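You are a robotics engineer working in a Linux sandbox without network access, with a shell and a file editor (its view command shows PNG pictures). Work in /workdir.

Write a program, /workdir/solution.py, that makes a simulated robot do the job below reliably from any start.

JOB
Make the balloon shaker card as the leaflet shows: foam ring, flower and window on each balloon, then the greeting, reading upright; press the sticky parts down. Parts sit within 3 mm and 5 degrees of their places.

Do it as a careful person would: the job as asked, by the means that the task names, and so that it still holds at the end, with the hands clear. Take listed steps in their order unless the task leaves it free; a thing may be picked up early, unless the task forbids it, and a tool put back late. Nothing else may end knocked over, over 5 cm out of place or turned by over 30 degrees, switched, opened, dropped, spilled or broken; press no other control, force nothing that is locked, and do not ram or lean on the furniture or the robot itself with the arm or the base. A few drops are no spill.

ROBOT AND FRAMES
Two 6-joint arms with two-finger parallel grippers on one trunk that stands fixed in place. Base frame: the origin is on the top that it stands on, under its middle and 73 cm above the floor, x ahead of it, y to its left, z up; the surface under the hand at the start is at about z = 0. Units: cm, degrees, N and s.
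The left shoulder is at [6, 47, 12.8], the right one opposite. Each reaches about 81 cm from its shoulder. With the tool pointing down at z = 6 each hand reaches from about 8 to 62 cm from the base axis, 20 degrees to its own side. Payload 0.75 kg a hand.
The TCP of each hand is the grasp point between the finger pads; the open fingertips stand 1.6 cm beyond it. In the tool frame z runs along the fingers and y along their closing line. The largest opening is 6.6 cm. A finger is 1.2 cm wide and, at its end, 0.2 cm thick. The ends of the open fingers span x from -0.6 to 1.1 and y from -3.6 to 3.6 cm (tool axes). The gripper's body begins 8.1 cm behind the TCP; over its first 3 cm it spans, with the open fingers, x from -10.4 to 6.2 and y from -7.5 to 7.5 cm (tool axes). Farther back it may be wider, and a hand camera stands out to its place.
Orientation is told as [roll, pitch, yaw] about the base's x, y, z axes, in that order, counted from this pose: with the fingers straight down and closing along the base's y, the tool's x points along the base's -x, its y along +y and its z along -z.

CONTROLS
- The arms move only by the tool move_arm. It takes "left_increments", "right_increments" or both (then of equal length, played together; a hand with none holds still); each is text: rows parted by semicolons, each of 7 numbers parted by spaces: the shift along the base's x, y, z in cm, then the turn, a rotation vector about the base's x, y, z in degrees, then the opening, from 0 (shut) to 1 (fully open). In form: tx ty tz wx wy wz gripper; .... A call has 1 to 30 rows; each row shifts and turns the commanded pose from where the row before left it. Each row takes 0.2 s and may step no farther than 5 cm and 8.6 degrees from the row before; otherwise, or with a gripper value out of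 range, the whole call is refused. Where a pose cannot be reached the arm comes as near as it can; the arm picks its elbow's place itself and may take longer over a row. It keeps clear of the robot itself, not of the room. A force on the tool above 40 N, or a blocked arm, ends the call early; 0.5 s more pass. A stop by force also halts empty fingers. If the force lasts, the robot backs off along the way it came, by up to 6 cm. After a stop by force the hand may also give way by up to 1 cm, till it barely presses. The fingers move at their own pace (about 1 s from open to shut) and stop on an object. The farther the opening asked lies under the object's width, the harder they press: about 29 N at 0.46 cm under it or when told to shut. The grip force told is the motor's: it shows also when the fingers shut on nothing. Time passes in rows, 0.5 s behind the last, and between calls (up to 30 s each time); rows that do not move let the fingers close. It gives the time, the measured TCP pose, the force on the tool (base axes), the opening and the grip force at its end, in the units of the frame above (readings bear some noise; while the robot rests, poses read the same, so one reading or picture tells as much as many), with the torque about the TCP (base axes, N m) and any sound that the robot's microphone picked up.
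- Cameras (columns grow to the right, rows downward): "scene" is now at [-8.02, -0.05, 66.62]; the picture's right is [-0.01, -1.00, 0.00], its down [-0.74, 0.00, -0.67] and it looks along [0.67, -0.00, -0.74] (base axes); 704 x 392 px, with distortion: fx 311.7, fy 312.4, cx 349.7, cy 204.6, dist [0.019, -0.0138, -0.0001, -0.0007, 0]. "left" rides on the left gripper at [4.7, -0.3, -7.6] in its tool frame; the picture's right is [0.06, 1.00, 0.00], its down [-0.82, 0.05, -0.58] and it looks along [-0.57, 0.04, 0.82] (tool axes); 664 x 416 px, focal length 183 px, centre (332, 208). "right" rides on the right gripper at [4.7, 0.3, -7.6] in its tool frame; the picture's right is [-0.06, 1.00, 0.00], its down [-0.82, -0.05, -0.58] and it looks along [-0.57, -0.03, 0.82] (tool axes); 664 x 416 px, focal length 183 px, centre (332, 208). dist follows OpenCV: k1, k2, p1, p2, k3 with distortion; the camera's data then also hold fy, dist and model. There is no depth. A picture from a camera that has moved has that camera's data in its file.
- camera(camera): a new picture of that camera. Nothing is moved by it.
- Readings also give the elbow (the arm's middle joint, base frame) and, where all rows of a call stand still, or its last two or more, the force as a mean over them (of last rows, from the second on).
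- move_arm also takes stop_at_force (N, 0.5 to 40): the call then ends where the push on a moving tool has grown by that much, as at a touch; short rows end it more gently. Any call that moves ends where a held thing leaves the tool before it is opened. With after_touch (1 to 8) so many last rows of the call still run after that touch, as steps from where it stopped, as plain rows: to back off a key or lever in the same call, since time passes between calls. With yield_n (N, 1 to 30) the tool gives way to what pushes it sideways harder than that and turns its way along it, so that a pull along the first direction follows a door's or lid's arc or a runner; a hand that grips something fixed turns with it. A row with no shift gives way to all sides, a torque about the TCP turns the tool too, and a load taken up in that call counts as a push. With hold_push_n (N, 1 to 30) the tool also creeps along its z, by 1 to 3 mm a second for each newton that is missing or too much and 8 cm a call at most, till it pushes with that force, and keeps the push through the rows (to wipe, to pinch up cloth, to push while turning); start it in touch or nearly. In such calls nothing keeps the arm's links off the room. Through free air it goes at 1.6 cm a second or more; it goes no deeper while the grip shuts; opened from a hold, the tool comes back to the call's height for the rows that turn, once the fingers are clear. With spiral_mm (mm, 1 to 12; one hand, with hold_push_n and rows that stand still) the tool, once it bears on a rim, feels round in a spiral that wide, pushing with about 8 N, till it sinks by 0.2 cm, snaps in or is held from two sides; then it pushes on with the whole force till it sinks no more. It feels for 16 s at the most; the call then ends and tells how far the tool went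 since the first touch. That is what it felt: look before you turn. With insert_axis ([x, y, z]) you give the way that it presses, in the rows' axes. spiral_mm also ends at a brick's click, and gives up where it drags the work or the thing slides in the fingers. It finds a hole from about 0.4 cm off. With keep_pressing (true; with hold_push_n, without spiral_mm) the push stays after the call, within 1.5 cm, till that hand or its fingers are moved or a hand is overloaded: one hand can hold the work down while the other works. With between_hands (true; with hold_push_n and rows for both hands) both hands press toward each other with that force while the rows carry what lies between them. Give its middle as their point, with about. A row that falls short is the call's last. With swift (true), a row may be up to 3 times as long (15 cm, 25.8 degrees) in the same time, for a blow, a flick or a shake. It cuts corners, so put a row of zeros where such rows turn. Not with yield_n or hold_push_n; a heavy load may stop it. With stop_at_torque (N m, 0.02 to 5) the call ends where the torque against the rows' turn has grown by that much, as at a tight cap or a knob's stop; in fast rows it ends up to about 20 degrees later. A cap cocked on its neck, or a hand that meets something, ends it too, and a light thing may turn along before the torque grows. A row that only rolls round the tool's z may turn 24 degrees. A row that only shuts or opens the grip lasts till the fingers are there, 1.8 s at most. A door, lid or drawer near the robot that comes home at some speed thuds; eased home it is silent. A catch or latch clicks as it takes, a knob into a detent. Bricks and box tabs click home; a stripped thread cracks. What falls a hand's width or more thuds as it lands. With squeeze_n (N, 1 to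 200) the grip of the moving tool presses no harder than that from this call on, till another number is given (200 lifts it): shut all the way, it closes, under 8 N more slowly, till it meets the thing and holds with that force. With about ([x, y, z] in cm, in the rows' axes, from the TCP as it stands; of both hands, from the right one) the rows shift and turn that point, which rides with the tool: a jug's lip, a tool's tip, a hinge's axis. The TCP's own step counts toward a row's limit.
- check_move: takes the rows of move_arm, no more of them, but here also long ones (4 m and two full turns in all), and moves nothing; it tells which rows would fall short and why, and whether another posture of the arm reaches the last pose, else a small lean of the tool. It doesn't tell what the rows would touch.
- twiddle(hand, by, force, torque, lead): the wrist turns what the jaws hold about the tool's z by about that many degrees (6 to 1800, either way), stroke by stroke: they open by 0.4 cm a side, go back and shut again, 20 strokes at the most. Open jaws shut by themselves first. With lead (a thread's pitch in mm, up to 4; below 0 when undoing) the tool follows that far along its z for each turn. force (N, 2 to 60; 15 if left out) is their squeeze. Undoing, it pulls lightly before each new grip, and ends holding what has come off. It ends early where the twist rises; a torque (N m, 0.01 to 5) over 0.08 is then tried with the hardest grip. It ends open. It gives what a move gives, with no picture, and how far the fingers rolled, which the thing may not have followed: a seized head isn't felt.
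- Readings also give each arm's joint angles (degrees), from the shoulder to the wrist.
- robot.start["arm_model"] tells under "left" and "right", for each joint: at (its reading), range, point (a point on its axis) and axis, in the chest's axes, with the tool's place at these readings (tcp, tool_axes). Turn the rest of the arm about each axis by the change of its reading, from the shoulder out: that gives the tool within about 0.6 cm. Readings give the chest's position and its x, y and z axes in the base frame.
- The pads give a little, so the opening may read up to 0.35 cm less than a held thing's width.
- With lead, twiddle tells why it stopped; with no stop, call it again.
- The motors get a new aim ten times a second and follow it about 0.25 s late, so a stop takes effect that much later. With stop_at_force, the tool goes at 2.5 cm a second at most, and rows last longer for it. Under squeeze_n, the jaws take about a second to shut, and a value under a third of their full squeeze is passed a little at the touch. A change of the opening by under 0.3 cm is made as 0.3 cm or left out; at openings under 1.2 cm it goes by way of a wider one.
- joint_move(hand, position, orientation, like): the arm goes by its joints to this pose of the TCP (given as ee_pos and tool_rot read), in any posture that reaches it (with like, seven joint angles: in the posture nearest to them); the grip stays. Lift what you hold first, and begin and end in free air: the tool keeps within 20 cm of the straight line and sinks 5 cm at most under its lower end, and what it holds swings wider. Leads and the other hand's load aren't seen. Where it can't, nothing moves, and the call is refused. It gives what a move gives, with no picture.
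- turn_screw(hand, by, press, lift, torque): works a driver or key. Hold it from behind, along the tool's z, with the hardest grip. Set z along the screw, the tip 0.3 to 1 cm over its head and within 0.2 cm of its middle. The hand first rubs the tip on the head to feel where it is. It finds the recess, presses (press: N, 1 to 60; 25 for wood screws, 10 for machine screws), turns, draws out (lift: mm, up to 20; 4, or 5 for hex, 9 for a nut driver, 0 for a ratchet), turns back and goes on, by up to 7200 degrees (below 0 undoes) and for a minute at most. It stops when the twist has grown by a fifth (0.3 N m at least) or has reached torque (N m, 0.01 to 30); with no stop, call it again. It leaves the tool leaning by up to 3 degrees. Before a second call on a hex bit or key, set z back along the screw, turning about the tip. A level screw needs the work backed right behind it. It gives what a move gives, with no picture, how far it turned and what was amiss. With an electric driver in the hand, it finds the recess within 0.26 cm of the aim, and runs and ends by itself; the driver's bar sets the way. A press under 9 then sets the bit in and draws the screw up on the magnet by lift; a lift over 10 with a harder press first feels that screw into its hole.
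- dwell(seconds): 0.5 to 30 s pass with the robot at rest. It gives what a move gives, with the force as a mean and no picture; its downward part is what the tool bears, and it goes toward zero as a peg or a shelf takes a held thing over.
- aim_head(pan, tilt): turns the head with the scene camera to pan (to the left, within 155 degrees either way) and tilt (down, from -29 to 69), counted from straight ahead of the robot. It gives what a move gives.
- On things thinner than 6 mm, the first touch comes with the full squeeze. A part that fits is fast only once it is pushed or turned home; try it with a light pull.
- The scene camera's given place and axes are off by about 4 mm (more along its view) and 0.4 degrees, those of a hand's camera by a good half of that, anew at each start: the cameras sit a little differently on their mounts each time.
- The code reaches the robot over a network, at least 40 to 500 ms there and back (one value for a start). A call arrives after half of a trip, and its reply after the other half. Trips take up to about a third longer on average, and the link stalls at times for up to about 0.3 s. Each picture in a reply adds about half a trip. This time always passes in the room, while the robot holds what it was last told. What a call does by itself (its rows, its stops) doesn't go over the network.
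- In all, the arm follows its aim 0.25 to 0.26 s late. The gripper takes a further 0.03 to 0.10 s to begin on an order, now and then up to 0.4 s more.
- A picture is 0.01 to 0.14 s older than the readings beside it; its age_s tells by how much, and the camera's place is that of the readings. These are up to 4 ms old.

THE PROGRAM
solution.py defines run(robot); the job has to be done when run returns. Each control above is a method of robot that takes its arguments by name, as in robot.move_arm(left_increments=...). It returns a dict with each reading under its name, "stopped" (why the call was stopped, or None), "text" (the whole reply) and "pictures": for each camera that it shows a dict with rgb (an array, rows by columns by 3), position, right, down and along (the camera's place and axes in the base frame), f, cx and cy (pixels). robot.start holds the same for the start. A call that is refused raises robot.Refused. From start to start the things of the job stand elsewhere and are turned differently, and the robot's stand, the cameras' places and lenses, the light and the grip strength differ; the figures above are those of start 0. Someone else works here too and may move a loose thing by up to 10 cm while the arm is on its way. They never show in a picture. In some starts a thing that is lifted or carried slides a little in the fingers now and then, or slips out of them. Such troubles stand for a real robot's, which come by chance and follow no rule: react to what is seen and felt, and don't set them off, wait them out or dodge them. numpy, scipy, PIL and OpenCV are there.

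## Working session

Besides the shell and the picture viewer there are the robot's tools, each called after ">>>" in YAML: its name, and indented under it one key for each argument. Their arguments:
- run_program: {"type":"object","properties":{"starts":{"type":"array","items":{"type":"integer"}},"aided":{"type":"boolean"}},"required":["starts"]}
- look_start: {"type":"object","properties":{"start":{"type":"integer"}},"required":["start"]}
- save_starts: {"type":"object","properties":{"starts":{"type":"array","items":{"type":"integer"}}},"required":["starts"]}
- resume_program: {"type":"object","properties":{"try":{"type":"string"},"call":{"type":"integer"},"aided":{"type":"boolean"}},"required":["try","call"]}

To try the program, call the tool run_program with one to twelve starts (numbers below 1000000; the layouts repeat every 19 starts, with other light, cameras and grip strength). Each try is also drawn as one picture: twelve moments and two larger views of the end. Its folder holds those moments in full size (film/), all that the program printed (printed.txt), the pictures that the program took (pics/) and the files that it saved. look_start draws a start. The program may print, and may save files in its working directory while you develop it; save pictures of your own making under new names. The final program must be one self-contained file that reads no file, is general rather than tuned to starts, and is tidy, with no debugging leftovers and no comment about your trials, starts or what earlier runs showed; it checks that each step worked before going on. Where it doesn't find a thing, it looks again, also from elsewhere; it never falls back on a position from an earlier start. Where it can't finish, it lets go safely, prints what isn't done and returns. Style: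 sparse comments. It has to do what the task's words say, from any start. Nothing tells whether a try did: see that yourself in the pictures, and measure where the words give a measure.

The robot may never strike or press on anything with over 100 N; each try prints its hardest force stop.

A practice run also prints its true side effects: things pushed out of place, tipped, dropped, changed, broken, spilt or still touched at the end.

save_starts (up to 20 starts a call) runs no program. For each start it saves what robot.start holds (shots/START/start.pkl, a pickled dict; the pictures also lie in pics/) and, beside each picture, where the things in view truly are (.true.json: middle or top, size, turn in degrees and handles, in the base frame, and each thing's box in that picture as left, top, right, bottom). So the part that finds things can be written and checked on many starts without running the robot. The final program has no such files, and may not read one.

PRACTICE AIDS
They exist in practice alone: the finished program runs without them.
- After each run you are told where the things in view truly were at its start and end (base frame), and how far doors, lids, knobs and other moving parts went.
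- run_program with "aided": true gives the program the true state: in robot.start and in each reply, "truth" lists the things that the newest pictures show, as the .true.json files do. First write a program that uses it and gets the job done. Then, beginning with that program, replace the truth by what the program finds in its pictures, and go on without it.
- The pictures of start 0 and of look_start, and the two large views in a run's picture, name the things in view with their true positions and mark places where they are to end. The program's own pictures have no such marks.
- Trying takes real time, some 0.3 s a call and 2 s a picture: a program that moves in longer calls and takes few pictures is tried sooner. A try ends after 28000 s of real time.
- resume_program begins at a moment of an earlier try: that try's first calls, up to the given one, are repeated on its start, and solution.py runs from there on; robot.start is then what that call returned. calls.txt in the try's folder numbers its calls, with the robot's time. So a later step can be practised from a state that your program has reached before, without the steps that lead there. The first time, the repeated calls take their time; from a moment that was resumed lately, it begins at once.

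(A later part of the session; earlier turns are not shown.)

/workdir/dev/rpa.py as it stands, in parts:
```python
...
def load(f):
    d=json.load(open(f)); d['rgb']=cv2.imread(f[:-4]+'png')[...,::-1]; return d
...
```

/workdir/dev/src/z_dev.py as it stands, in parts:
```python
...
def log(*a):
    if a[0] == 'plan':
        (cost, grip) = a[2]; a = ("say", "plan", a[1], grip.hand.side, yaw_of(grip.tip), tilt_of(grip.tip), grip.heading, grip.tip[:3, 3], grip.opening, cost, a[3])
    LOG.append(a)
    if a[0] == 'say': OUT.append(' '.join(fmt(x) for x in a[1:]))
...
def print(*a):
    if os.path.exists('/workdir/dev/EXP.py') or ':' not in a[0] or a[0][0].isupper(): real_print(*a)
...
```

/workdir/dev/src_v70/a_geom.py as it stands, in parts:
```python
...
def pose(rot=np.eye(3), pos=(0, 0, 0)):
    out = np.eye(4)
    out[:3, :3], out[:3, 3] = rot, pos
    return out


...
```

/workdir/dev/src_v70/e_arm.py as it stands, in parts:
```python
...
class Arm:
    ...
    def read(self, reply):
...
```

>>> run_program:
  starts: [0,1,2,3,4,5,6,7,8,9,10,11]
  aided: true

```text
start 0: the program ran to its end; ended at 434 s after 189 calls; force stops 0; side effects: none; picture: runs/074_start0/film.png
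truly, at the start (base frame, cm): large sticky foam ring middle [33.5, 15.5, 2.9], turned -90.0 degrees; gold flower charm middle [25.5, 31.0, 2.8], turned -90.0 degrees; pink balloon window middle [33.5, -23.0, 2.7], turned -90.0 degrees; medium sticky foam ring middle [25.5, -14.5, 2.9], turned -90.0 degrees; purple flower charm middle [33.5, -30.0, 2.8], turned -90.0 degrees; teal balloon window middle [33.5, 24.0, 2.7], turned -90.0 degrees; small sticky foam ring middle [25.5, 23.0, 2.9], turned -90.0 degrees; red flower charm middle [33.5, 31.0, 2.8], turned -90.0 degrees; orange balloon window middle [33.5, -14.5, 2.7], turned -90.0 degrees; blue greeting strip middle [25.5, -25.7, 2.8], turned -90.0 degrees; printed balloon card middle [29.2, 0.5, 1.8], turned -90.0 degrees; shaker card board middle [32.0, 0.5, 1.4], turned -90.0 degrees; shaker card leaflet middle [59.2, -0.8, 13.3], turned -82.0 degrees
truly, at the end (base frame, cm): large sticky foam ring middle [33.5, 15.5, 2.9], turned -90.0 degrees; gold flower charm middle [25.5, 31.0, 2.8], turned -90.0 degrees; pink balloon window middle [33.5, -23.0, 2.7], turned -90.0 degrees; medium sticky foam ring middle [31.4, -0.3, 2.1], turned -90.0 degrees; purple flower charm middle [33.5, -30.0, 2.8], turned -90.0 degrees; teal balloon window middle [33.5, 24.0, 2.7], turned -90.0 degrees; small sticky foam ring middle [29.9, -5.5, 2.1], turned -90.0 degrees; red flower charm middle [33.5, 31.0, 2.8], turned -90.0 degrees; orange balloon window middle [29.9, -5.4, 2.4], turned -89.0 degrees; blue greeting strip middle [25.6, 0.5, 2.0], turned -90.0 degrees; printed balloon card middle [29.2, 0.5, 1.8], turned -90.0 degrees; shaker card board middle [32.0, 0.5, 1.4], turned -90.0 degrees; yellow t-shirt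 middle [33.5, 51.6, 2.8], its own corners (two of the hem, then the upper outer ends) [[39.8, 49.8, 0.2], [36.9, 58.5, 0.2], [33.9, 61.2, 0.1], [37.9, 43.4, 0.1]], the middle of its top edge [23.5, 53.7, 0.2], 21% lying open; shaker card leaflet middle [59.2, -0.8, 13.3], turned -82.0 degrees
S0 A greeti z1.89 1:0.6/0.74/-0.18 2:1.0/0.57/-0.36 4:3.6/-0.01/-0.14 moved [0.9, 0.0]
S0 B medium z2.05 1:1.7/-0.12/+0.02 moved [-0.6, 0.0]
S0 A orange z2.06 1:3.7/-0.02/+0.00 moved [-0.8, -0.9, 0.0]

start 1: the program ran to its end; ended at 411 s after 193 calls; force stops 0; side effects: none; picture: runs/074_start1/film.png
truly, at the start (base frame, cm): large sticky foam ring middle [33.5, 15.5, 2.9], turned -90.0 degrees; gold flower charm middle [25.5, 31.0, 2.8], turned -90.0 degrees; pink balloon window middle [33.5, -23.0, 2.7], turned -90.0 degrees; medium sticky foam ring middle [25.5, -14.5, 2.9], turned -90.0 degrees; purple flower charm middle [33.5, -30.0, 2.8], turned -90.0 degrees; teal balloon window middle [33.5, 24.0, 2.7], turned -90.0 degrees; small sticky foam ring middle [25.5, 23.0, 2.9], turned -90.0 degrees; red flower charm middle [33.5, 31.0, 2.8], turned -90.0 degrees; orange balloon window middle [33.5, -14.5, 2.7], turned -90.0 degrees; blue greeting strip middle [25.5, -25.7, 2.8], turned -90.0 degrees; printed balloon card middle [29.2, 0.5, 1.8], turned -90.0 degrees; shaker card board middle [32.0, 0.5, 1.4], turned -90.0 degrees; shaker card leaflet middle [58.3, -4.8, 13.3], turned -83.0 degrees
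truly, at the end (base frame, cm): large sticky foam ring middle [33.5, 15.5, 2.9], turned -90.0 degrees; gold flower charm middle [25.5, 31.0, 2.8], turned -90.0 degrees; pink balloon window middle [33.5, -23.0, 2.7], turned -90.0 degrees; medium sticky foam ring middle [31.6, -0.2, 2.1], turned -90.0 degrees; purple flower charm middle [33.5, -30.0, 2.8], turned -90.0 degrees; teal balloon window middle [33.5, 24.0, 2.7], turned -90.0 degrees; small sticky foam ring middle [29.8, -5.3, 2.1], turned -90.0 degrees; red flower charm middle [33.5, 31.0, 2.8], turned -90.0 degrees; orange balloon window middle [29.7, -5.3, 2.4], turned -88.0 degrees; blue greeting strip middle [26.0, 0.3, 2.0], turned -90.0 degrees; printed balloon card middle [29.2, 0.5, 1.8], turned -90.0 degrees; shaker card board middle [32.0, 0.5, 1.4], turned -90.0 degrees; yellow t-shirt middle [33.5, 51.6, 2.8], its own corners (two of the hem, then the upper outer ends) [[39.8, 49.8, 0.2], [36.9, 58.5, 0.2], [33.9, 61.2, 0.1], [37.9, 43.4, 0.1]], the middle of its top edge [23.5, 53.7, 0.2], 21% lying open; shaker card leaflet middle [58.3, -4.8, 13.3], turned -83.0 degrees
S1 B greeti z1.90 1:1.0/-0.01/+0.04 moved [1.1, 0.0]
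S1 A medium z2.18 1:0.9/-0.07/+0.20 moved [-0.5, 0.0]
S1 C orange z1.94 1:4.0/-0.03/-0.00 moved [-0.9, -0.9, 0.0]

start 2: the program ran to its end; ended at 486 s after 203 calls; force stops 0; side effects: none; picture: runs/074_start2/film.png
truly, at the start (base frame, cm): large sticky foam ring middle [33.5, 15.5, 2.9], turned -90.0 degrees; gold flower charm middle [25.5, 31.0, 2.8], turned -90.0 degrees; pink balloon window middle [33.5, -23.0, 2.7], turned -90.0 degrees; medium sticky foam ring middle [25.5, -14.5, 2.9], turned -90.0 degrees; purple flower charm middle [33.5, -30.0, 2.8], turned -90.0 degrees; teal balloon window middle [33.5, 24.0, 2.7], turned -90.0 degrees; small sticky foam ring middle [25.5, 23.0, 2.9], turned -90.0 degrees; red flower charm middle [33.5, 31.0, 2.8], turned -90.0 degrees; orange balloon window middle [33.5, -14.5, 2.7], turned -90.0 degrees; blue greeting strip middle [25.5, -25.7, 2.8], turned -90.0 degrees; printed balloon card middle [29.2, 0.5, 1.8], turned -90.0 degrees; shaker card board middle [32.0, 0.5, 1.4], turned -90.0 degrees; shaker card leaflet middle [59.0, 8.0, 13.3], turned -82.0 degrees
truly, at the end (base frame, cm): large sticky foam ring middle [33.5, 15.5, 2.9], turned -90.0 degrees; gold flower charm middle [25.5, 31.0, 2.8], turned -90.0 degrees; pink balloon window middle [33.5, -23.0, 2.7], turned -90.0 degrees; medium sticky foam ring middle [32.0, -0.3, 2.1], turned -90.0 degrees; purple flower charm middle [33.5, -30.0, 2.8], turned -90.0 degrees; teal balloon window middle [33.5, 24.0, 2.7], turned -90.0 degrees; small sticky foam ring middle [29.9, -5.4, 2.1], turned -90.0 degrees; red flower charm middle [33.5, 31.0, 2.8], turned -90.0 degrees; orange balloon window middle [29.9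, -5.4, 2.4], turned -89.0 degrees; blue greeting strip middle [25.8, 0.5, 2.0], turned -90.0 degrees; printed balloon card middle [29.2, 0.5, 1.8], turned -90.0 degrees; shaker card board middle [32.0, 0.5, 1.4], turned -90.0 degrees; yellow t-shirt middle [33.5, 51.6, 2.8], its own corners (two of the hem, then the upper outer ends) [[39.8, 49.8, 0.2], [36.9, 58.5, 0.2], [33.9, 61.2, 0.1], [37.9, 43.4, 0.1]], the middle of its top edge [23.5, 53.7, 0.2], 21% lying open; shaker card leaflet middle [59.0, 8.0, 13.3], turned -82.0 degrees
S2 A greeti z1.88 1:2.3/-0.01/-0.03 moved [0.9, 0.0]
S2 C medium z2.26 1:0.7/0.23/+0.27 2:1.6/0.06/+0.45 moved [-0.1, 0.0]
S2 A orange z2.04 1:2.7/-0.02/+0.13 moved [-0.8, -0.8, 0.0]

start 3: the program ran to its end; ended at 460 s after 212 calls; force stops 1, the hardest at 41 N; side effects: none; picture: runs/074_start3/film.png
truly, at the start (base frame, cm): large sticky foam ring middle [33.5, 5.5, 2.9], turned -90.0 degrees; gold flower charm middle [25.5, 21.0, 2.8], turned -90.0 degrees; pink balloon window middle [33.5, -33.0, 2.7], turned -90.0 degrees; medium sticky foam ring middle [25.5, -24.5, 2.9], turned -90.0 degrees; purple flower charm middle [33.5, -40.0, 2.8], turned -90.0 degrees; teal balloon window middle [33.5, 14.0, 2.7], turned -90.0 degrees; small sticky foam ring middle [25.5, 13.0, 2.9], turned -90.0 degrees; red flower charm middle [33.5, 21.0, 2.8], turned -90.0 degrees; orange balloon window middle [33.5, -24.5, 2.7], turned -90.0 degrees; blue greeting strip middle [25.5, -35.7, 2.8], turned -90.0 degrees; yellow t-shirt middle [33.5, 41.6, 2.8], its own corners (two of the hem, then the upper outer ends) [[39.8, 39.8, 0.2], [36.9, 48.5, 0.2], [33.9, 51.2, 0.1], [37.9, 33.4, 0.1]], the middle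 of its top edge [23.5, 43.7, 0.2], 21% lying open; printed balloon card middle [29.2, -9.5, 1.8], turned -90.0 degrees; shaker card board middle [32.0, -9.5, 1.4], turned -90.0 degrees; die sandwich leaflet middle [60.8, 78.6, 13.3], turned -90.0 degrees; shaker card leaflet middle [59.2, -4.3, 13.3], turned -93.0 degrees
truly, at the end (base frame, cm): large sticky foam ring middle [33.5, 5.5, 2.9], turned -90.0 degrees; gold flower charm middle [25.5, 21.0, 2.8], turned -90.0 degrees; pink balloon window middle [33.5, -33.0, 2.7], turned -90.0 degrees; medium sticky foam ring middle [32.1, -10.2, 2.1], turned -89.0 degrees; purple flower charm middle [33.5, -40.0, 2.8], turned -90.0 degrees; teal balloon window middle [33.5, 14.0, 2.7], turned -90.0 degrees; small sticky foam ring middle [29.7, -15.4, 2.1], turned -89.0 degrees; red flower charm middle [33.5, 21.0, 2.8], turned -90.0 degrees; orange balloon window middle [29.7, -15.3, 2.4], turned -88.0 degrees; blue greeting strip middle [25.8, -9.5, 2.0], turned -90.0 degrees; printed balloon card middle [29.2, -9.5, 1.8], turned -90.0 degrees; shaker card board middle [32.0, -9.5, 1.4], turned -90.0 degrees; yellow t-shirt middle [33.5, 41.6, 2.8], its own corners (two of the hem, then the upper outer ends) [[39.8, 39.8, 0.2], [36.9, 48.5, 0.2], [33.9, 51.2, 0.1], [37.9, 33.4, 0.1]], the middle of its top edge [23.5, 43.7, 0.2], 21% lying open; shaker card leaflet middle [59.2, -4.3, 13.3], turned -93.0 degrees
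medium ring: the fingers have missed it
small ring: stopped in row 10 (right hand): the force on the tool passed its limit at 41 N (the readings are from after the stop); the commanded pose is now the measured one
S3 C greeti z1.94 1:0.9/0.79/-0.13 2:0.1/0.14/-0.02 moved [0.8, 0.0]
S3 A medium z2.12 1:1.2/0.41/+0.16 2:2.4/0.24/+0.32 4:2.2/0.08/+0.46 moved [-0.1, 0.0]
S3 E orange z1.95 1:3.7/-0.02/-0.08 moved [-0.9, -1.0, 0.0]

start 4: the program ran to its end; ended at 462 s after 196 calls; force stops 0; side effects: none; picture: runs/074_start4/film.png
truly, at the start (base frame, cm): large sticky foam ring middle [33.5, 10.5, 2.9], turned -90.0 degrees; gold flower charm middle [25.5, 26.0, 2.8], turned -90.0 degrees; pink balloon window middle [33.5, -28.0, 2.7], turned -90.0 degrees; medium sticky foam ring middle [25.5, -19.5, 2.9], turned -90.0 degrees; purple flower charm middle [33.5, -35.0, 2.8], turned -90.0 degrees; teal balloon window middle [33.5, 19.0, 2.7], turned -90.0 degrees; small sticky foam ring middle [25.5, 18.0, 2.9], turned -90.0 degrees; red flower charm middle [33.5, 26.0, 2.8], turned -90.0 degrees; orange balloon window middle [33.5, -19.5, 2.7], turned -90.0 degrees; blue greeting strip middle [25.5, -30.7, 2.8], turned -90.0 degrees; printed balloon card middle [29.2, -4.5, 1.8], turned -90.0 degrees; shaker card board middle [32.0, -4.5, 1.4], turned -90.0 degrees; shaker card leaflet middle [57.6, -2.0, 13.3], turned -94.0 degrees
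truly, at the end (base frame, cm): large sticky foam ring middle [33.5, 10.5, 2.9], turned -90.0 degrees; gold flower charm middle [25.5, 26.0, 2.8], turned -90.0 degrees; pink balloon window middle [33.5, -28.0, 2.7], turned -90.0 degrees; medium sticky foam ring middle [32.1, -5.2, 2.1], turned -90.0 degrees; purple flower charm middle [33.5, -35.0, 2.8], turned -90.0 degrees; teal balloon window middle [33.5, 19.0, 2.7], turned -90.0 degrees; small sticky foam ring middle [29.9, -10.2, 2.1], turned -93.0 degrees; red flower charm middle [33.5, 26.0, 2.8], turned -90.0 degrees; orange balloon window middle [29.9, -10.3, 2.4], turned -89.0 degrees; blue greeting strip middle [25.7, -4.4, 2.0], turned -90.0 degrees; printed balloon card middle [29.2, -4.5, 1.8], turned -90.0 degrees; shaker card board middle [32.0, -4.5, 1.4], turned -90.0 degrees; yellow t-shirt middle [33.5, 46.6, 2.8], its own corners (two of the hem, then the upper outer ends) [[39.8, 44.8, 0.2], [36.9, 53.5, 0.2], [33.9, 56.2, 0.1], [37.9, 38.4, 0.1]], the middle of its top edge [23.5, 48.7, 0.2], 21% lying open; shaker card leaflet middle [57.6, -2.0, 13.3], turned -94.0 degrees
S4 A greeti z1.98 1:0.9/0.63/-0.27 2:0.0/0.11/-0.14 moved [0.9, 0.0]
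S4 E medium z2.09 1:1.0/0.13/+0.43 moved [-0.1, 0.0]
S4 A orange z2.06 1:3.2/-0.02/+0.23 moved [-0.7, -0.7, 0.0]

start 5: the program ran to its end; ended at 354 s after 172 calls; force stops 0; side effects: none; picture: runs/074_start5/film.png
truly, at the start (base frame, cm): large sticky foam ring middle [33.5, 10.5, 2.9], turned -90.0 degrees; gold flower charm middle [25.5, 26.0, 2.8], turned -90.0 degrees; pink balloon window middle [33.5, -28.0, 2.7], turned -90.0 degrees; medium sticky foam ring middle [25.5, -19.5, 2.9], turned -90.0 degrees; purple flower charm middle [33.5, -35.0, 2.8], turned -90.0 degrees; teal balloon window middle [33.5, 19.0, 2.7], turned -90.0 degrees; small sticky foam ring middle [25.5, 18.0, 2.9], turned -90.0 degrees; red flower charm middle [33.5, 26.0, 2.8], turned -90.0 degrees; orange balloon window middle [33.5, -19.5, 2.7], turned -90.0 degrees; blue greeting strip middle [25.5, -30.7, 2.8], turned -90.0 degrees; printed balloon card middle [29.2, -4.5, 1.8], turned -90.0 degrees; shaker card board middle [32.0, -4.5, 1.4], turned -90.0 degrees; shaker card leaflet middle [59.9, -2.3, 13.3], turned -94.0 degrees
truly, at the end (base frame, cm): large sticky foam ring middle [33.5, 10.5, 2.9], turned -90.0 degrees; gold flower charm middle [25.5, 26.0, 2.8], turned -90.0 degrees; pink balloon window middle [33.5, -28.0, 2.7], turned -90.0 degrees; medium sticky foam ring middle [31.6, -5.2, 2.1], turned -88.0 degrees; purple flower charm middle [33.5, -35.0, 2.8], turned -90.0 degrees; teal balloon window middle [33.5, 19.0, 2.7], turned -90.0 degrees; small sticky foam ring middle [29.8, -10.4, 2.1], turned -91.0 degrees; red flower charm middle [33.5, 26.0, 2.8], turned -90.0 degrees; orange balloon window middle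 [29.7, -10.4, 2.4], turned -89.0 degrees; blue greeting strip middle [24.8, -4.5, 2.0], turned -90.0 degrees; printed balloon card middle [29.2, -4.5, 1.8], turned -90.0 degrees; shaker card board middle [32.0, -4.5, 1.4], turned -90.0 degrees; yellow t-shirt middle [33.5, 46.6, 2.8], its own corners (two of the hem, then the upper outer ends) [[39.8, 44.8, 0.2], [36.9, 53.5, 0.2], [33.9, 56.2, 0.1], [37.9, 38.4, 0.1]], the middle of its top edge [23.5, 48.7, 0.2], 21% lying open; shaker card leaflet middle [59.9, -2.3, 13.3], turned -94.0 degrees
S5 E greeti z2.08 1:1.0/0.79/-0.11 2:1.0/0.65/-0.24 4:0.0/0.12/-0.39 moved [0.1, 0.0]
S5 A medium z2.08 1:1.4/0.41/+0.20 2:1.9/0.23/+0.36 4:14.2/-0.42/+0.10 moved [-0.5, 0.0]
S5 B orange z2.02 1:3.6/-0.03/+0.02 moved [-0.8, -0.9, 0.0]

start 6: the program ran to its end; ended at 470 s after 217 calls; force stops 0; side effects: none; picture: runs/074_start6/film.png
truly, at the start (base frame, cm): large sticky foam ring middle [33.5, 15.5, 2.9], turned -90.0 degrees; gold flower charm middle [25.5, 31.0, 2.8], turned -90.0 degrees; pink balloon window middle [33.5, -23.0, 2.7], turned -90.0 degrees; medium sticky foam ring middle [25.5, -14.5, 2.9], turned -90.0 degrees; purple flower charm middle [33.5, -30.0, 2.8], turned -90.0 degrees; teal balloon window middle [33.5, 24.0, 2.7], turned -90.0 degrees; small sticky foam ring middle [25.5, 23.0, 2.9], turned -90.0 degrees; red flower charm middle [33.5, 31.0, 2.8], turned -90.0 degrees; orange balloon window middle [33.5, -14.5, 2.7], turned -90.0 degrees; blue greeting strip middle [25.5, -25.7, 2.8], turned -90.0 degrees; printed balloon card middle [29.2, 0.5, 1.8], turned -90.0 degrees; shaker card board middle [32.0, 0.5, 1.4], turned -90.0 degrees; shaker card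 leaflet middle [60.3, -2.6, 13.3], turned -92.0 degrees; yellow t-shirt middle [33.5, 51.6, 2.8], its own corners (two of the hem, then the upper outer ends) [[39.8, 49.8, 0.2], [36.9, 58.5, 0.2], [33.9, 61.2, 0.1], [37.9, 43.4, 0.1]], the middle of its top edge [23.5, 53.7, 0.2], 21% lying open
truly, at the end (base frame, cm): large sticky foam ring middle [33.5, 15.5, 2.9], turned -90.0 degrees; gold flower charm middle [25.5, 31.0, 2.8], turned -90.0 degrees; pink balloon window middle [33.5, -23.0, 2.7], turned -90.0 degrees; medium sticky foam ring middle [31.4, -0.3, 2.1], turned -90.0 degrees; purple flower charm middle [33.5, -30.0, 2.8], turned -90.0 degrees; teal balloon window middle [33.5, 24.0, 2.7], turned -90.0 degrees; small sticky foam ring middle [29.9, -5.4, 2.1], turned -89.0 degrees; red flower charm middle [33.5, 31.0, 2.8], turned -90.0 degrees; orange balloon window middle [29.9, -5.4, 2.4], turned -89.0 degrees; blue greeting strip middle [24.8, 0.4, 2.0], turned -90.0 degrees; printed balloon card middle [29.2, 0.5, 1.8], turned -90.0 degrees; shaker card board middle [32.0, 0.5, 1.4], turned -90.0 degrees; yellow t-shirt middle [33.5, 51.6, 2.8], its own corners (two of the hem, then the upper outer ends) [[39.8, 49.8, 0.2], [36.9, 58.5, 0.2], [33.9, 61.2, 0.1], [37.9, 43.4, 0.1]], the middle of its top edge [23.5, 53.7, 0.2], 21% lying open; shaker card leaflet middle [60.3, -2.6, 13.3], turned -92.0 degrees
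small ring: it has slipped from the fingers
S6 A greeti z2.01 1:0.7/0.56/-0.37 2:1.4/0.38/-0.54 4:2.6/0.02/-0.90 moved [0.1, 0.0]
S6 B medium z1.91 1:1.2/-0.10/-0.10 moved [-0.6, 0.0]
S6 A orange z2.07 1:2.5/-0.02/-0.00 moved [-0.9, -0.9, 0.0]

start 7: the program ran to its end; ended at 463 s after 191 calls; force stops 0; side effects: none; picture: runs/074_start7/film.png
truly, at the start (base frame, cm): large sticky foam ring middle [33.5, 15.5, 2.9], turned -90.0 degrees; gold flower charm middle [25.5, 31.0, 2.8], turned -90.0 degrees; pink balloon window middle [33.5, -23.0, 2.7], turned -90.0 degrees; medium sticky foam ring middle [25.5, -14.5, 2.9], turned -90.0 degrees; purple flower charm middle [33.5, -30.0, 2.8], turned -90.0 degrees; teal balloon window middle [33.5, 24.0, 2.7], turned -90.0 degrees; small sticky foam ring middle [25.5, 23.0, 2.9], turned -90.0 degrees; red flower charm middle [33.5, 31.0, 2.8], turned -90.0 degrees; orange balloon window middle [33.5, -14.5, 2.7], turned -90.0 degrees; blue greeting strip middle [25.5, -25.7, 2.8], turned -90.0 degrees; printed balloon card middle [29.2, 0.5, 1.8], turned -90.0 degrees; shaker card board middle [32.0, 0.5, 1.4], turned -90.0 degrees; shaker card leaflet middle [59.3, 6.3, 13.3], turned -91.0 degrees
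truly, at the end (base frame, cm): large sticky foam ring middle [33.5, 15.5, 2.9], turned -90.0 degrees; gold flower charm middle [25.5, 31.0, 2.8], turned -90.0 degrees; pink balloon window middle [33.5, -23.0, 2.7], turned -90.0 degrees; medium sticky foam ring middle [31.8, -0.1, 2.1], turned -89.0 degrees; purple flower charm middle [33.5, -30.0, 2.8], turned -90.0 degrees; teal balloon window middle [33.5, 24.0, 2.7], turned -90.0 degrees; small sticky foam ring middle [29.9, -5.4, 2.1], turned -91.0 degrees; red flower charm middle [33.5, 31.0, 2.8], turned -90.0 degrees; orange balloon window middle [29.9, -5.4, 2.4], turned -90.0 degrees; blue greeting strip middle [25.8, 0.5, 2.0], turned -90.0 degrees; printed balloon card middle [29.2, 0.5, 1.8], turned -90.0 degrees; shaker card board middle [32.0, 0.5, 1.4], turned -90.0 degrees; yellow t-shirt middle [33.5, 51.6, 2.8], its own corners (two of the hem, then the upper outer ends) [[39.8, 49.8, 0.2], [36.9, 58.5, 0.2], [33.9, 61.2, 0.1], [37.9, 43.4, 0.1]], the middle of its top edge [23.5, 53.7, 0.2], 21% lying open; shaker card leaflet middle [59.3, 6.3, 13.3], turned -91.0 degrees
S7 B greeti z1.94 1:3.6/-0.01/-0.04 moved [1.0, 0.0]
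S7 A medium z2.06 1:1.4/-0.12/+0.23 moved [-0.4, 0.0]
S7 C orange z2.08 1:3.7/-0.03/+0.11 moved [-0.8, -0.8, 0.0]

start 8: the program ran to its end; ended at 410 s after 190 calls; force stops 0; side effects: none; picture: runs/074_start8/film.png
truly, at the start (base frame, cm): large sticky foam ring middle [33.5, 10.5, 2.9], turned -90.0 degrees; gold flower charm middle [25.5, 26.0, 2.8], turned -90.0 degrees; pink balloon window middle [33.5, -28.0, 2.7], turned -90.0 degrees; medium sticky foam ring middle [25.5, -19.5, 2.9], turned -90.0 degrees; purple flower charm middle [33.5, -35.0, 2.8], turned -90.0 degrees; teal balloon window middle [33.5, 19.0, 2.7], turned -90.0 degrees; small sticky foam ring middle [25.5, 18.0, 2.9], turned -90.0 degrees; red flower charm middle [33.5, 26.0, 2.8], turned -90.0 degrees; orange balloon window middle [33.5, -19.5, 2.7], turned -90.0 degrees; blue greeting strip middle [25.5, -30.7, 2.8], turned -90.0 degrees; printed balloon card middle [29.2, -4.5, 1.8], turned -90.0 degrees; shaker card board middle [32.0, -4.5, 1.4], turned -90.0 degrees; shaker card leaflet middle [59.0, -6.6, 13.3], turned -97.0 degrees
truly, at the end (base frame, cm): large sticky foam ring middle [33.5, 10.5, 2.9], turned -90.0 degrees; gold flower charm middle [25.5, 26.0, 2.8], turned -90.0 degrees; pink balloon window middle [33.5, -28.0, 2.7], turned -90.0 degrees; medium sticky foam ring middle [31.7, -5.2, 2.1], turned -90.0 degrees; purple flower charm middle [33.5, -35.0, 2.8], turned -90.0 degrees; teal balloon window middle [33.5, 19.0, 2.7], turned -90.0 degrees; small sticky foam ring middle [29.9, -10.3, 2.1], turned -92.0 degrees; red flower charm middle [33.5, 26.0, 2.8], turned -90.0 degrees; orange balloon window middle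 [29.9, -10.3, 2.4], turned -91.0 degrees; blue greeting strip middle [25.7, -4.6, 2.0], turned -90.0 degrees; printed balloon card middle [29.2, -4.5, 1.8], turned -90.0 degrees; shaker card board middle [32.0, -4.5, 1.4], turned -90.0 degrees; yellow t-shirt middle [33.5, 46.6, 2.8], its own corners (two of the hem, then the upper outer ends) [[39.8, 44.8, 0.2], [36.9, 53.5, 0.2], [33.9, 56.2, 0.1], [37.9, 38.4, 0.1]], the middle of its top edge [23.5, 48.7, 0.2], 21% lying open; shaker card leaflet middle [59.0, -6.6, 13.3], turned -97.0 degrees
S8 A greeti z1.94 1:0.7/0.60/-0.38 2:6.0/-0.01/-0.16 moved [0.8, 0.0]
S8 C medium z2.18 1:0.8/0.26/+0.23 2:1.1/-0.07/+0.14 moved [-0.4, 0.0]
S8 A orange z1.97 1:2.7/-0.02/+0.10 moved [-0.8, -0.8, 0.0]

start 9: the program ran to its end; ended at 475 s after 208 calls; force stops 0; side effects: none; picture: runs/074_start9/film.png
truly, at the start (base frame, cm): large sticky foam ring middle [33.5, 15.5, 2.9], turned -90.0 degrees; gold flower charm middle [25.5, 31.0, 2.8], turned -90.0 degrees; pink balloon window middle [33.5, -23.0, 2.7], turned -90.0 degrees; medium sticky foam ring middle [25.5, -14.5, 2.9], turned -90.0 degrees; purple flower charm middle [33.5, -30.0, 2.8], turned -90.0 degrees; teal balloon window middle [33.5, 24.0, 2.7], turned -90.0 degrees; small sticky foam ring middle [25.5, 23.0, 2.9], turned -90.0 degrees; red flower charm middle [33.5, 31.0, 2.8], turned -90.0 degrees; orange balloon window middle [33.5, -14.5, 2.7], turned -90.0 degrees; blue greeting strip middle [25.5, -25.7, 2.8], turned -90.0 degrees; printed balloon card middle [29.2, 0.5, 1.8], turned -90.0 degrees; shaker card board middle [32.0, 0.5, 1.4], turned -90.0 degrees; shaker card leaflet middle [59.8, 0.6, 13.3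], turned -85.0 degrees
truly, at the end (base frame, cm): large sticky foam ring middle [33.5, 15.5, 2.9], turned -90.0 degrees; gold flower charm middle [25.5, 31.0, 2.8], turned -90.0 degrees; pink balloon window middle [33.5, -23.0, 2.7], turned -90.0 degrees; medium sticky foam ring middle [32.1, -0.3, 2.1], turned -90.0 degrees; purple flower charm middle [33.5, -30.0, 2.8], turned -90.0 degrees; teal balloon window middle [33.5, 24.0, 2.7], turned -90.0 degrees; small sticky foam ring middle [30.0, -5.4, 2.1], turned -90.0 degrees; red flower charm middle [33.5, 31.0, 2.8], turned -90.0 degrees; orange balloon window middle [29.9, -5.3, 2.4], turned -89.0 degrees; blue greeting strip middle [25.7, 0.5, 2.0], turned -90.0 degrees; printed balloon card middle [29.2, 0.5, 1.8], turned -90.0 degrees; shaker card board middle [32.0, 0.5, 1.4], turned -90.0 degrees; yellow t-shirt middle [33.5, 51.6, 2.8], its own corners (two of the hem, then the upper outer ends) [[39.8, 49.8, 0.2], [36.9, 58.5, 0.2], [33.9, 61.2, 0.1], [37.9, 43.4, 0.1]], the middle of its top edge [23.5, 53.7, 0.2], 21% lying open; shaker card leaflet middle [59.8, 0.6, 13.3], turned -85.0 degrees
S9 C greeti z2.03 1:1.0/0.77/-0.15 2:0.1/0.15/-0.02 4:4.4/-0.02/+0.01 moved [1.0, 0.0]
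S9 A medium z2.10 1:0.7/0.14/+0.30 moved [-0.1, 0.0]
S9 E orange z1.98 1:1.1/-0.01/+0.03 moved [-0.7, -0.7, 0.0]

start 10: the program ran to its end; ended at 442 s after 188 calls; force stops 0; side effects: none; picture: runs/074_start10/film.png
truly, at the start (base frame, cm): large sticky foam ring middle [33.5, 10.5, 2.9], turned -90.0 degrees; gold flower charm middle [25.5, 26.0, 2.8], turned -90.0 degrees; pink balloon window middle [33.5, -28.0, 2.7], turned -90.0 degrees; medium sticky foam ring middle [25.5, -19.5, 2.9], turned -90.0 degrees; purple flower charm middle [33.5, -35.0, 2.8], turned -90.0 degrees; teal balloon window middle [33.5, 19.0, 2.7], turned -90.0 degrees; small sticky foam ring middle [25.5, 18.0, 2.9], turned -90.0 degrees; red flower charm middle [33.5, 26.0, 2.8], turned -90.0 degrees; orange balloon window middle [33.5, -19.5, 2.7], turned -90.0 degrees; blue greeting strip middle [25.5, -30.7, 2.8], turned -90.0 degrees; printed balloon card middle [29.2, -4.5, 1.8], turned -90.0 degrees; shaker card board middle [32.0, -4.5, 1.4], turned -90.0 degrees; shaker card leaflet middle [60.1, 2.3, 13.3], turned -93.0 degrees
truly, at the end (base frame, cm): large sticky foam ring middle [33.5, 10.5, 2.9], turned -90.0 degrees; gold flower charm middle [25.5, 26.0, 2.8], turned -90.0 degrees; pink balloon window middle [33.5, -28.0, 2.7], turned -90.0 degrees; medium sticky foam ring middle [32.0, -5.2, 2.1], turned -89.0 degrees; purple flower charm middle [33.5, -35.0, 2.8], turned -90.0 degrees; teal balloon window middle [33.5, 19.0, 2.7], turned -90.0 degrees; small sticky foam ring middle [29.8, -10.3, 2.1], turned -89.0 degrees; red flower charm middle [33.5, 26.0, 2.8], turned -90.0 degrees; orange balloon window middle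 [29.8, -10.3, 2.4], turned -88.0 degrees; blue greeting strip middle [25.8, -4.4, 2.0], turned -90.0 degrees; printed balloon card middle [29.2, -4.5, 1.8], turned -90.0 degrees; shaker card board middle [32.0, -4.5, 1.4], turned -90.0 degrees; yellow t-shirt middle [33.5, 46.6, 2.8], its own corners (two of the hem, then the upper outer ends) [[39.8, 44.8, 0.2], [36.9, 53.5, 0.2], [33.9, 56.2, 0.1], [37.9, 38.4, 0.1]], the middle of its top edge [23.5, 48.7, 0.2], 21% lying open; shaker card leaflet middle [60.1, 2.3, 13.3], turned -93.0 degrees
S10 A greeti z1.98 1:3.5/-0.02/+0.01 moved [0.9, 0.0]
S10 E medium z2.02 1:1.1/0.22/+0.34 2:1.5/0.04/+0.51 moved [-0.1, 0.0]
S10 A orange z2.05 1:1.7/-0.02/+0.03 moved [-0.8, -0.9, 0.0]

start 11: the program ran to its end; ended at 414 s after 187 calls; force stops 0; side effects: none; picture: runs/074_start11/film.png
truly, at the start (base frame, cm): large sticky foam ring middle [33.5, 15.5, 2.9], turned -90.0 degrees; gold flower charm middle [25.5, 31.0, 2.8], turned -90.0 degrees; pink balloon window middle [33.5, -23.0, 2.7], turned -90.0 degrees; medium sticky foam ring middle [25.5, -14.5, 2.9], turned -90.0 degrees; purple flower charm middle [33.5, -30.0, 2.8], turned -90.0 degrees; teal balloon window middle [33.5, 24.0, 2.7], turned -90.0 degrees; small sticky foam ring middle [25.5, 23.0, 2.9], turned -90.0 degrees; red flower charm middle [33.5, 31.0, 2.8], turned -90.0 degrees; orange balloon window middle [33.5, -14.5, 2.7], turned -90.0 degrees; blue greeting strip middle [25.5, -25.7, 2.8], turned -90.0 degrees; printed balloon card middle [29.2, 0.5, 1.8], turned -90.0 degrees; shaker card board middle [32.0, 0.5, 1.4], turned -90.0 degrees; shaker card leaflet middle [59.3, -5.4, 13.3], turned -95.0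 degrees
truly, at the end (base frame, cm): large sticky foam ring middle [33.5, 15.5, 2.9], turned -90.0 degrees; gold flower charm middle [25.5, 31.0, 2.8], turned -90.0 degrees; pink balloon window middle [33.5, -23.0, 2.7], turned -90.0 degrees; medium sticky foam ring middle [31.6, -0.2, 2.1], turned -84.0 degrees; purple flower charm middle [33.5, -30.0, 2.8], turned -90.0 degrees; teal balloon window middle [33.5, 24.0, 2.7], turned -90.0 degrees; small sticky foam ring middle [29.9, -5.2, 2.1], turned -92.0 degrees; red flower charm middle [33.5, 31.0, 2.8], turned -90.0 degrees; orange balloon window middle [29.8, -5.2, 2.4], turned -89.0 degrees; blue greeting strip middle [25.8, 0.5, 2.0], turned -90.0 degrees; printed balloon card middle [29.2, 0.6, 1.8], turned -90.0 degrees; shaker card board middle [32.0, 0.5, 1.4], turned -90.0 degrees; yellow t-shirt middle [33.5, 51.6, 2.8], its own corners (two of the hem, then the upper outer ends) [[39.8, 49.8, 0.2], [36.9, 58.5, 0.2], [33.9, 61.2, 0.1], [37.9, 43.4, 0.1]], the middle of its top edge [23.5, 53.7, 0.2], 21% lying open; shaker card leaflet middle [59.3, -5.4, 13.3], turned -95.0 degrees
S11 E greeti z1.95 1:3.8/-0.02/+0.05 moved [1.0, 0.0]
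S11 A medium z1.92 1:1.7/-0.13/+0.07 moved [-0.5, 0.0]
S11 B orange z1.98 1:3.4/-0.01/+0.02 moved [-0.8, -0.9, 0.0]
```

```bash
cd /workdir/dev; cat > pr.py <<'E'
import pickle, sys, numpy as np, glob
np.set_printoptions(precision=2, suppress=True, linewidth=220, sign=' ')
exec(open('/workdir/dev/src/a_geom.py').read())
for k in range(12):
    L = pickle.load(open(f'/workdir/runs/{sys.argv[1]}_start{k}/log.pkl', 'rb'))
    res = [l for l in open(f'/workdir/runs/{sys.argv[1]}_start{k}/printed.txt') if l.startswith('S')]
    print(''.join(res), end='')
    for i, l in enumerate(L):
        if l[0] == 'say' and l[1] == 'felt':
            mv = [m for m in L[:i] if m[0] == 'move'][-3:]
            nx = next(m for m in L[i:] if m[0] == 'move')
            name = next(m for m in L[i:] if m[0] == 'say' and m[1] == 'PRESS')[2]
            s = mv[0][1]
            def tip(m):
                r = m[3]; rot = Rotation.from_euler('xyz', r[s + '_tool_rot'], degrees=True).as_matrix() @ np.diag([-1., 1, -1])
                return (pose(rot, r[s + '_ee_pos']) @ pose(pos=(0.25, 0, 1.6)))[:3, 3]
            F = lambda m: np.array(m[3].get(s + '_mean force', m[3][s + '_wrist_force']))
            print('   ', l[2], name[:6], s[0], 'felt %.1f' % l[3], 'F0', F(mv[0]), 'F', F(mv[1]), 'F2', F(mv[2]), 'd1', tip(mv[1]) - tip(mv[0]), 'd2', tip(mv[2]) - tip(mv[1]))
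E
python3 pr.py 074
```

```text
S0 A greeti z1.89 1:0.6/0.74/-0.18 2:1.0/0.57/-0.36 4:3.6/-0.01/-0.14 moved [0.9, 0.0]
S0 B medium z2.05 1:1.7/-0.12/+0.02 moved [-0.6, 0.0]
S0 A orange z2.06 1:3.7/-0.02/+0.00 moved [-0.8, -0.9, 0.0]
    A greeti l felt 23.6 F0 [ 1.9 -5.6  0.5] F [  4.41 -11.74  24.69] F2 [ 0.4 -1.5  0.3] d1 [-0.04  0.01 -0.02] d2 [ 0.01  0.05  0.03]
    A small  r felt 20.0 F0 [ 5.4  9.2  2.7] F [-1.2  -1.15 19.37] F2 [-4.7 -8.2 -2.5] d1 [-0.01 -0.04 -0.03] d2 [-0.01 -0.05  0.03]
    A orange r felt 21.1 F0 [ 3.8  7.7  0.7] F [  2.65   3.76  21.8 ] F2 [ 4.3  8.1  2.3] d1 [ 0.   -0.02 -0.03] d2 [-0.02  0.02  0.02]
S1 B greeti z1.90 1:1.0/-0.01/+0.04 moved [1.1, 0.0]
S1 A medium z2.18 1:0.9/-0.07/+0.20 moved [-0.5, 0.0]
S1 C orange z1.94 1:4.0/-0.03/-0.00 moved [-0.9, -0.9, 0.0]
    A medium l felt 18.6 F0 [  6.9 -12.7   2.2] F [  8.31 -15.1   20.9 ] F2 [-3.2  5.6 -3.5] d1 [-0.    0.03 -0.05] d2 [-0.12  0.15  0.03]
    C small  r felt 13.2 F0 [ 2.1  1.7  0.5] F [  0.85   1.95  12.83] F2 [ 2.9  5.2  0.5] d1 [ 0.03  0.01 -0.02] d2 [-0.   -0.01  0.01]
    C orange r felt 13.2 F0 [-0.4  1.8  0.2] F [  4.93   6.77  11.44] F2 [ 3.1  5.3  0.1] d1 [ 0.02 -0.   -0.04] d2 [ 0.   -0.02  0.01]
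S2 A greeti z1.88 1:2.3/-0.01/-0.03 moved [0.9, 0.0]
S2 C medium z2.26 1:0.7/0.23/+0.27 2:1.6/0.06/+0.45 moved [-0.1, 0.0]
S2 A orange z2.04 1:2.7/-0.02/+0.13 moved [-0.8, -0.8, 0.0]
    A greeti l felt 19.8 F0 [-0.9  2.5 -0.2] F [ 0.   -0.75 19.49] F2 [-1.4 -0.6 -0.9] d1 [ 0.    0.11 -0.1 ] d2 [-0.04 -0.05 -0.02]
    C medium l felt 9.2 F0 [-4.   6.7 -0.9] F [-1.55  4.27  8.84] F2 [-3.2  7.9 -1.9] d1 [ 0.02 -0.02 -0.01] d2 [-0.    0.   -0.01]
    A small  r felt 18.8 F0 [-3.3 -4.5 -2.2] F [  3.84   5.86  20.26] F2 [-1.5 -2.9 -1.5] d1 [-0.02 -0.13 -0.12] d2 [-0.04 -0.06  0.05]
    A orange r felt 18.7 F0 [ 1.6 -0.6 -1.3] F [ 0.21 -0.29 18.41] F2 [-4.8 -7.5 -2.7] d1 [-0.04 -0.01 -0.05] d2 [ 0.01  0.01  0.04]
S3 C greeti z1.94 1:0.9/0.79/-0.13 2:0.1/0.14/-0.02 moved [0.8, 0.0]
S3 A medium z2.12 1:1.2/0.41/+0.16 2:2.4/0.24/+0.32 4:2.2/0.08/+0.46 moved [-0.1, 0.0]
S3 E orange z1.95 1:3.7/-0.02/-0.08 moved [-0.9, -1.0, 0.0]
    C greeti r felt 9.6 F0 [-2.3 -5.1 -2.6] F [ 0.03 -0.27  8.72] F2 [ 3.7  7.4  0.5] d1 [-0.03  0.01  0.  ] d2 [ 0.02  0.01 -0.01]
    A medium r felt 19.7 F0 [ 1.4  2.6 -0.1] F [  1.38   2.83  20.42] F2 [-5.5 -5.8 -3.4] d1 [-0.02  0.   -0.01] d2 [-0.02 -0.03  0.02]
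    E small  r felt 28.1 F0 [ 1.9  1.9 -0.5] F [  3.23   5.66  33.03] F2 [-5.5 -4.7 -1.9] d1 [-0.09 -0.15 -0.17] d2 [ 0.03 -0.02  0.05]
    E orange r felt 35.5 F0 [ 1.3  0.8 -2. ] F [  6.17   9.42  37.12] F2 [-5.8 -6.2 -2.5] d1 [-0.01 -0.03 -0.06] d2 [-0.11 -0.04  0.09]
S4 A greeti z1.98 1:0.9/0.63/-0.27 2:0.0/0.11/-0.14 moved [0.9, 0.0]
S4 E medium z2.09 1:1.0/0.13/+0.43 moved [-0.1, 0.0]
S4 A orange z2.06 1:3.2/-0.02/+0.23 moved [-0.7, -0.7, 0.0]
    A greeti r felt 21.7 F0 [-0.4  0.  -0.9] F [  4.41   7.72  23.42] F2 [-4.  -6.1 -2.5] d1 [ 0.01  0.02 -0.04] d2 [-0.09 -0.09  0.02]
    E medium r felt 29.9 F0 [ 0.5  1.8 -0.5] F [  4.28   6.25  29.83] F2 [-2.3 -4.4 -1.2] d1 [-0.   -0.1  -0.16] d2 [ 0.03 -0.    0.22]
    A small  r felt 17.4 F0 [-1.2 -0.9  0. ] F [  3.83   6.32  19.21] F2 [-4.2 -4.2 -2. ] d1 [ 0.01 -0.04 -0.12] d2 [-0.05 -0.01  0.07]
    A orange r felt 16.2 F0 [ 2.6  2.4 -0.3] F [-1.3  -1.46 15.83] F2 [ 0.5  0.9  0.6] d1 [-0.04 -0.09 -0.07] d2 [-0.    0.04  0.04]
S5 E greeti z2.08 1:1.0/0.79/-0.11 2:1.0/0.65/-0.24 4:0.0/0.12/-0.39 moved [0.1, 0.0]
S5 A medium z2.08 1:1.4/0.41/+0.20 2:1.9/0.23/+0.36 4:14.2/-0.42/+0.10 moved [-0.5, 0.0]
S5 B orange z2.02 1:3.6/-0.03/+0.02 moved [-0.8, -0.9, 0.0]
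    E greeti r felt 31.6 F0 [-0.1  0.  -2.1] F [  2.85   3.68  32.51] F2 [-1.8 -6.1 -1.2] d1 [-0.02  0.01 -0.05] d2 [ 0.02  0.04  0.17]
    A medium r felt 20.2 F0 [-4.  -9.4 -2.9] F [-1.23 -1.78 19.9 ] F2 [-4.7 -8.8 -3. ] d1 [ 0.02 -0.   -0.05] d2 [ 0.03  0.05  0.12]
S6 A greeti z2.01 1:0.7/0.56/-0.37 2:1.4/0.38/-0.54 4:2.6/0.02/-0.90 moved [0.1, 0.0]
S6 B medium z1.91 1:1.2/-0.10/-0.10 moved [-0.6, 0.0]
S6 A orange z2.07 1:2.5/-0.02/-0.00 moved [-0.9, -0.9, 0.0]
    A greeti l felt 22.1 F0 [ 0.7  0.5 -1.5] F [ 3.07 -8.22 22.53] F2 [-0.1  0.9 -1.1] d1 [-0.03  0.1  -0.17] d2 [-0.05  0.03  0.04]
    A small  r felt 18.8 F0 [-3.4 -6.8 -2.3] F [  2.87   5.44  19.22] F2 [-2.4 -4.5 -2.2] d1 [-0.04 -0.06 -0.15] d2 [-0.01 -0.02  0.11]
    A orange r felt 20.7 F0 [ 1.8  2.8 -0.4] F [  2.9    4.53  20.23] F2 [-3.7 -8.1 -1.5] d1 [-0.02 -0.01 -0.1 ] d2 [ 0.03  0.06  0.21]
S7 B greeti z1.94 1:3.6/-0.01/-0.04 moved [1.0, 0.0]
S7 A medium z2.06 1:1.4/-0.12/+0.23 moved [-0.4, 0.0]
S7 C orange z2.08 1:3.7/-0.03/+0.11 moved [-0.8, -0.8, 0.0]
    A medium l felt 19.7 F0 [-1.5  3.2 -1. ] F [ 4.46 -9.02 22.32] F2 [-4.3  5.8 -3.4] d1 [ 0.01  0.08 -0.17] d2 [-0.04  0.04  0.01]
    C small  r felt 9.2 F0 [-1.2 -1.8 -1.3] F [-2.49 -4.24  8.88] F2 [ 3.6  7.2  1.6] d1 [ 0.03  0.04 -0.05] d2 [ 0.04  0.03  0.02]
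    C orange r felt 10.3 F0 [  5.1  10.4   0.8] F [-0.82 -1.52  9.52] F2 [-4.5 -7.2 -3.3] d1 [ 0.01 -0.09 -0.1 ] d2 [ 0.02 -0.01  0.03]
S8 A greeti z1.94 1:0.7/0.60/-0.38 2:6.0/-0.01/-0.16 moved [0.8, 0.0]
S8 C medium z2.18 1:0.8/0.26/+0.23 2:1.1/-0.07/+0.14 moved [-0.4, 0.0]
S8 A orange z1.97 1:2.7/-0.02/+0.10 moved [-0.8, -0.8, 0.0]
    A greeti r felt 17.9 F0 [-1.2 -2.8 -2.2] F [-0.7  -0.71 18.5 ] F2 [-4.3 -7.8 -1.4] d1 [-0.03  0.01 -0.07] d2 [ 0.08  0.06  0.08]
    C medium r felt 9.8 F0 [ 0.   1.1 -1.3] F [-3.14 -5.18  8.74] F2 [ 5.6  8.   3.5] d1 [ 0.    0.01 -0.05] d2 [ 0.02  0.01  0.03]
    A small  r felt 19.3 F0 [-2.7 -4.3 -1.7] F [-1.44 -0.15 19.24] F2 [ 1.  1.  1.] d1 [-0.04  0.02 -0.09] d2 [ 0.02 -0.01  0.04]
    A orange r felt 24.0 F0 [-2.  -2.1 -0.3] F [  2.28   3.47  23.2 ] F2 [-2.4 -2.4  1.6] d1 [-0.02 -0.04 -0.1 ] d2 [ 0.03 -0.03  0.07]
S9 C greeti z2.03 1:1.0/0.77/-0.15 2:0.1/0.15/-0.02 4:4.4/-0.02/+0.01 moved [1.0, 0.0]
S9 A medium z2.10 1:0.7/0.14/+0.30 moved [-0.1, 0.0]
S9 E orange z1.98 1:1.1/-0.01/+0.03 moved [-0.7, -0.7, 0.0]
    C greeti l felt 12.7 F0 [-1.1  3.5 -2.2] F [ 0.94 -3.92 12.8 ] F2 [-1.6  4.9 -2.6] d1 [-0.02  0.02 -0.04] d2 [-0.01  0.02  0.  ]
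    A medium r felt 22.8 F0 [ 1.5  4.  -0.8] F [  7.4  11.8  24.8] F2 [-3.1 -4.8 -2.2] d1 [ 0.04  0.04 -0.04] d2 [-0.03 -0.01  0.02]
    E small  r felt 29.2 F0 [ 4.2  9.  -0.5] F [  3.61   5.95  31.07] F2 [-3.8 -6.4 -2.5] d1 [-0.06 -0.19 -0.22] d2 [-0.1  -0.01  0.14]
    E orange r felt 30.3 F0 [-1.3 -2.9 -1.6] F [  4.4    8.76  32.8 ] F2 [-3.4 -6.  -2.8] d1 [-0.01 -0.06 -0.2 ] d2 [-0.09 -0.05  0.09]
S10 A greeti z1.98 1:3.5/-0.02/+0.01 moved [0.9, 0.0]
S10 E medium z2.02 1:1.1/0.22/+0.34 2:1.5/0.04/+0.51 moved [-0.1, 0.0]
S10 A orange z2.05 1:1.7/-0.02/+0.03 moved [-0.8, -0.9, 0.0]
    A greeti r felt 21.5 F0 [-1.2 -3.2 -2.1] F [  3.1    5.46  24.39] F2 [-1.9 -3.9 -2.3] d1 [ 0.03  0.   -0.02] d2 [-0.02  0.01  0.01]
    E medium r felt 30.4 F0 [ 0.8  1.4  0.8] F [  4.14   7.88  31.52] F2 [-6.4 -9.5 -2.6] d1 [ 0.   -0.04 -0.04] d2 [-0.03  0.07  0.11]
    A small  r felt 19.6 F0 [-2.5 -3.8 -2. ] F [-1.85 -1.81 19.5 ] F2 [ 0.8  0.8  0.6] d1 [-0.01 -0.06 -0.04] d2 [-0.    0.02  0.02]
    A orange r felt 18.4 F0 [ 3.3  5.2  0.3] F [  0.23   0.92  20.32] F2 [ 1.7  1.7  0. ] d1 [-0.02 -0.05 -0.07] d2 [-0.01  0.02  0.02]
S11 E greeti z1.95 1:3.8/-0.02/+0.05 moved [1.0, 0.0]
S11 A medium z1.92 1:1.7/-0.13/+0.07 moved [-0.5, 0.0]
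S11 B orange z1.98 1:3.4/-0.01/+0.02 moved [-0.8, -0.9, 0.0]
    E greeti l felt 34.2 F0 [  4.1 -12.2   2.1] F [  5.69 -12.67  34.99] F2 [-1.9  6.2 -0.9] d1 [ 0.03  0.04 -0.02] d2 [-0.03 -0.04  0.04]
    A medium r felt 21.3 F0 [-4.1 -6.8 -1.7] F [  5.47   8.77  23.4 ] F2 [-0.3  0.7  0. ] d1 [ 0.01 -0.02 -0.05] d2 [-0.07 -0.06  0.03]
```

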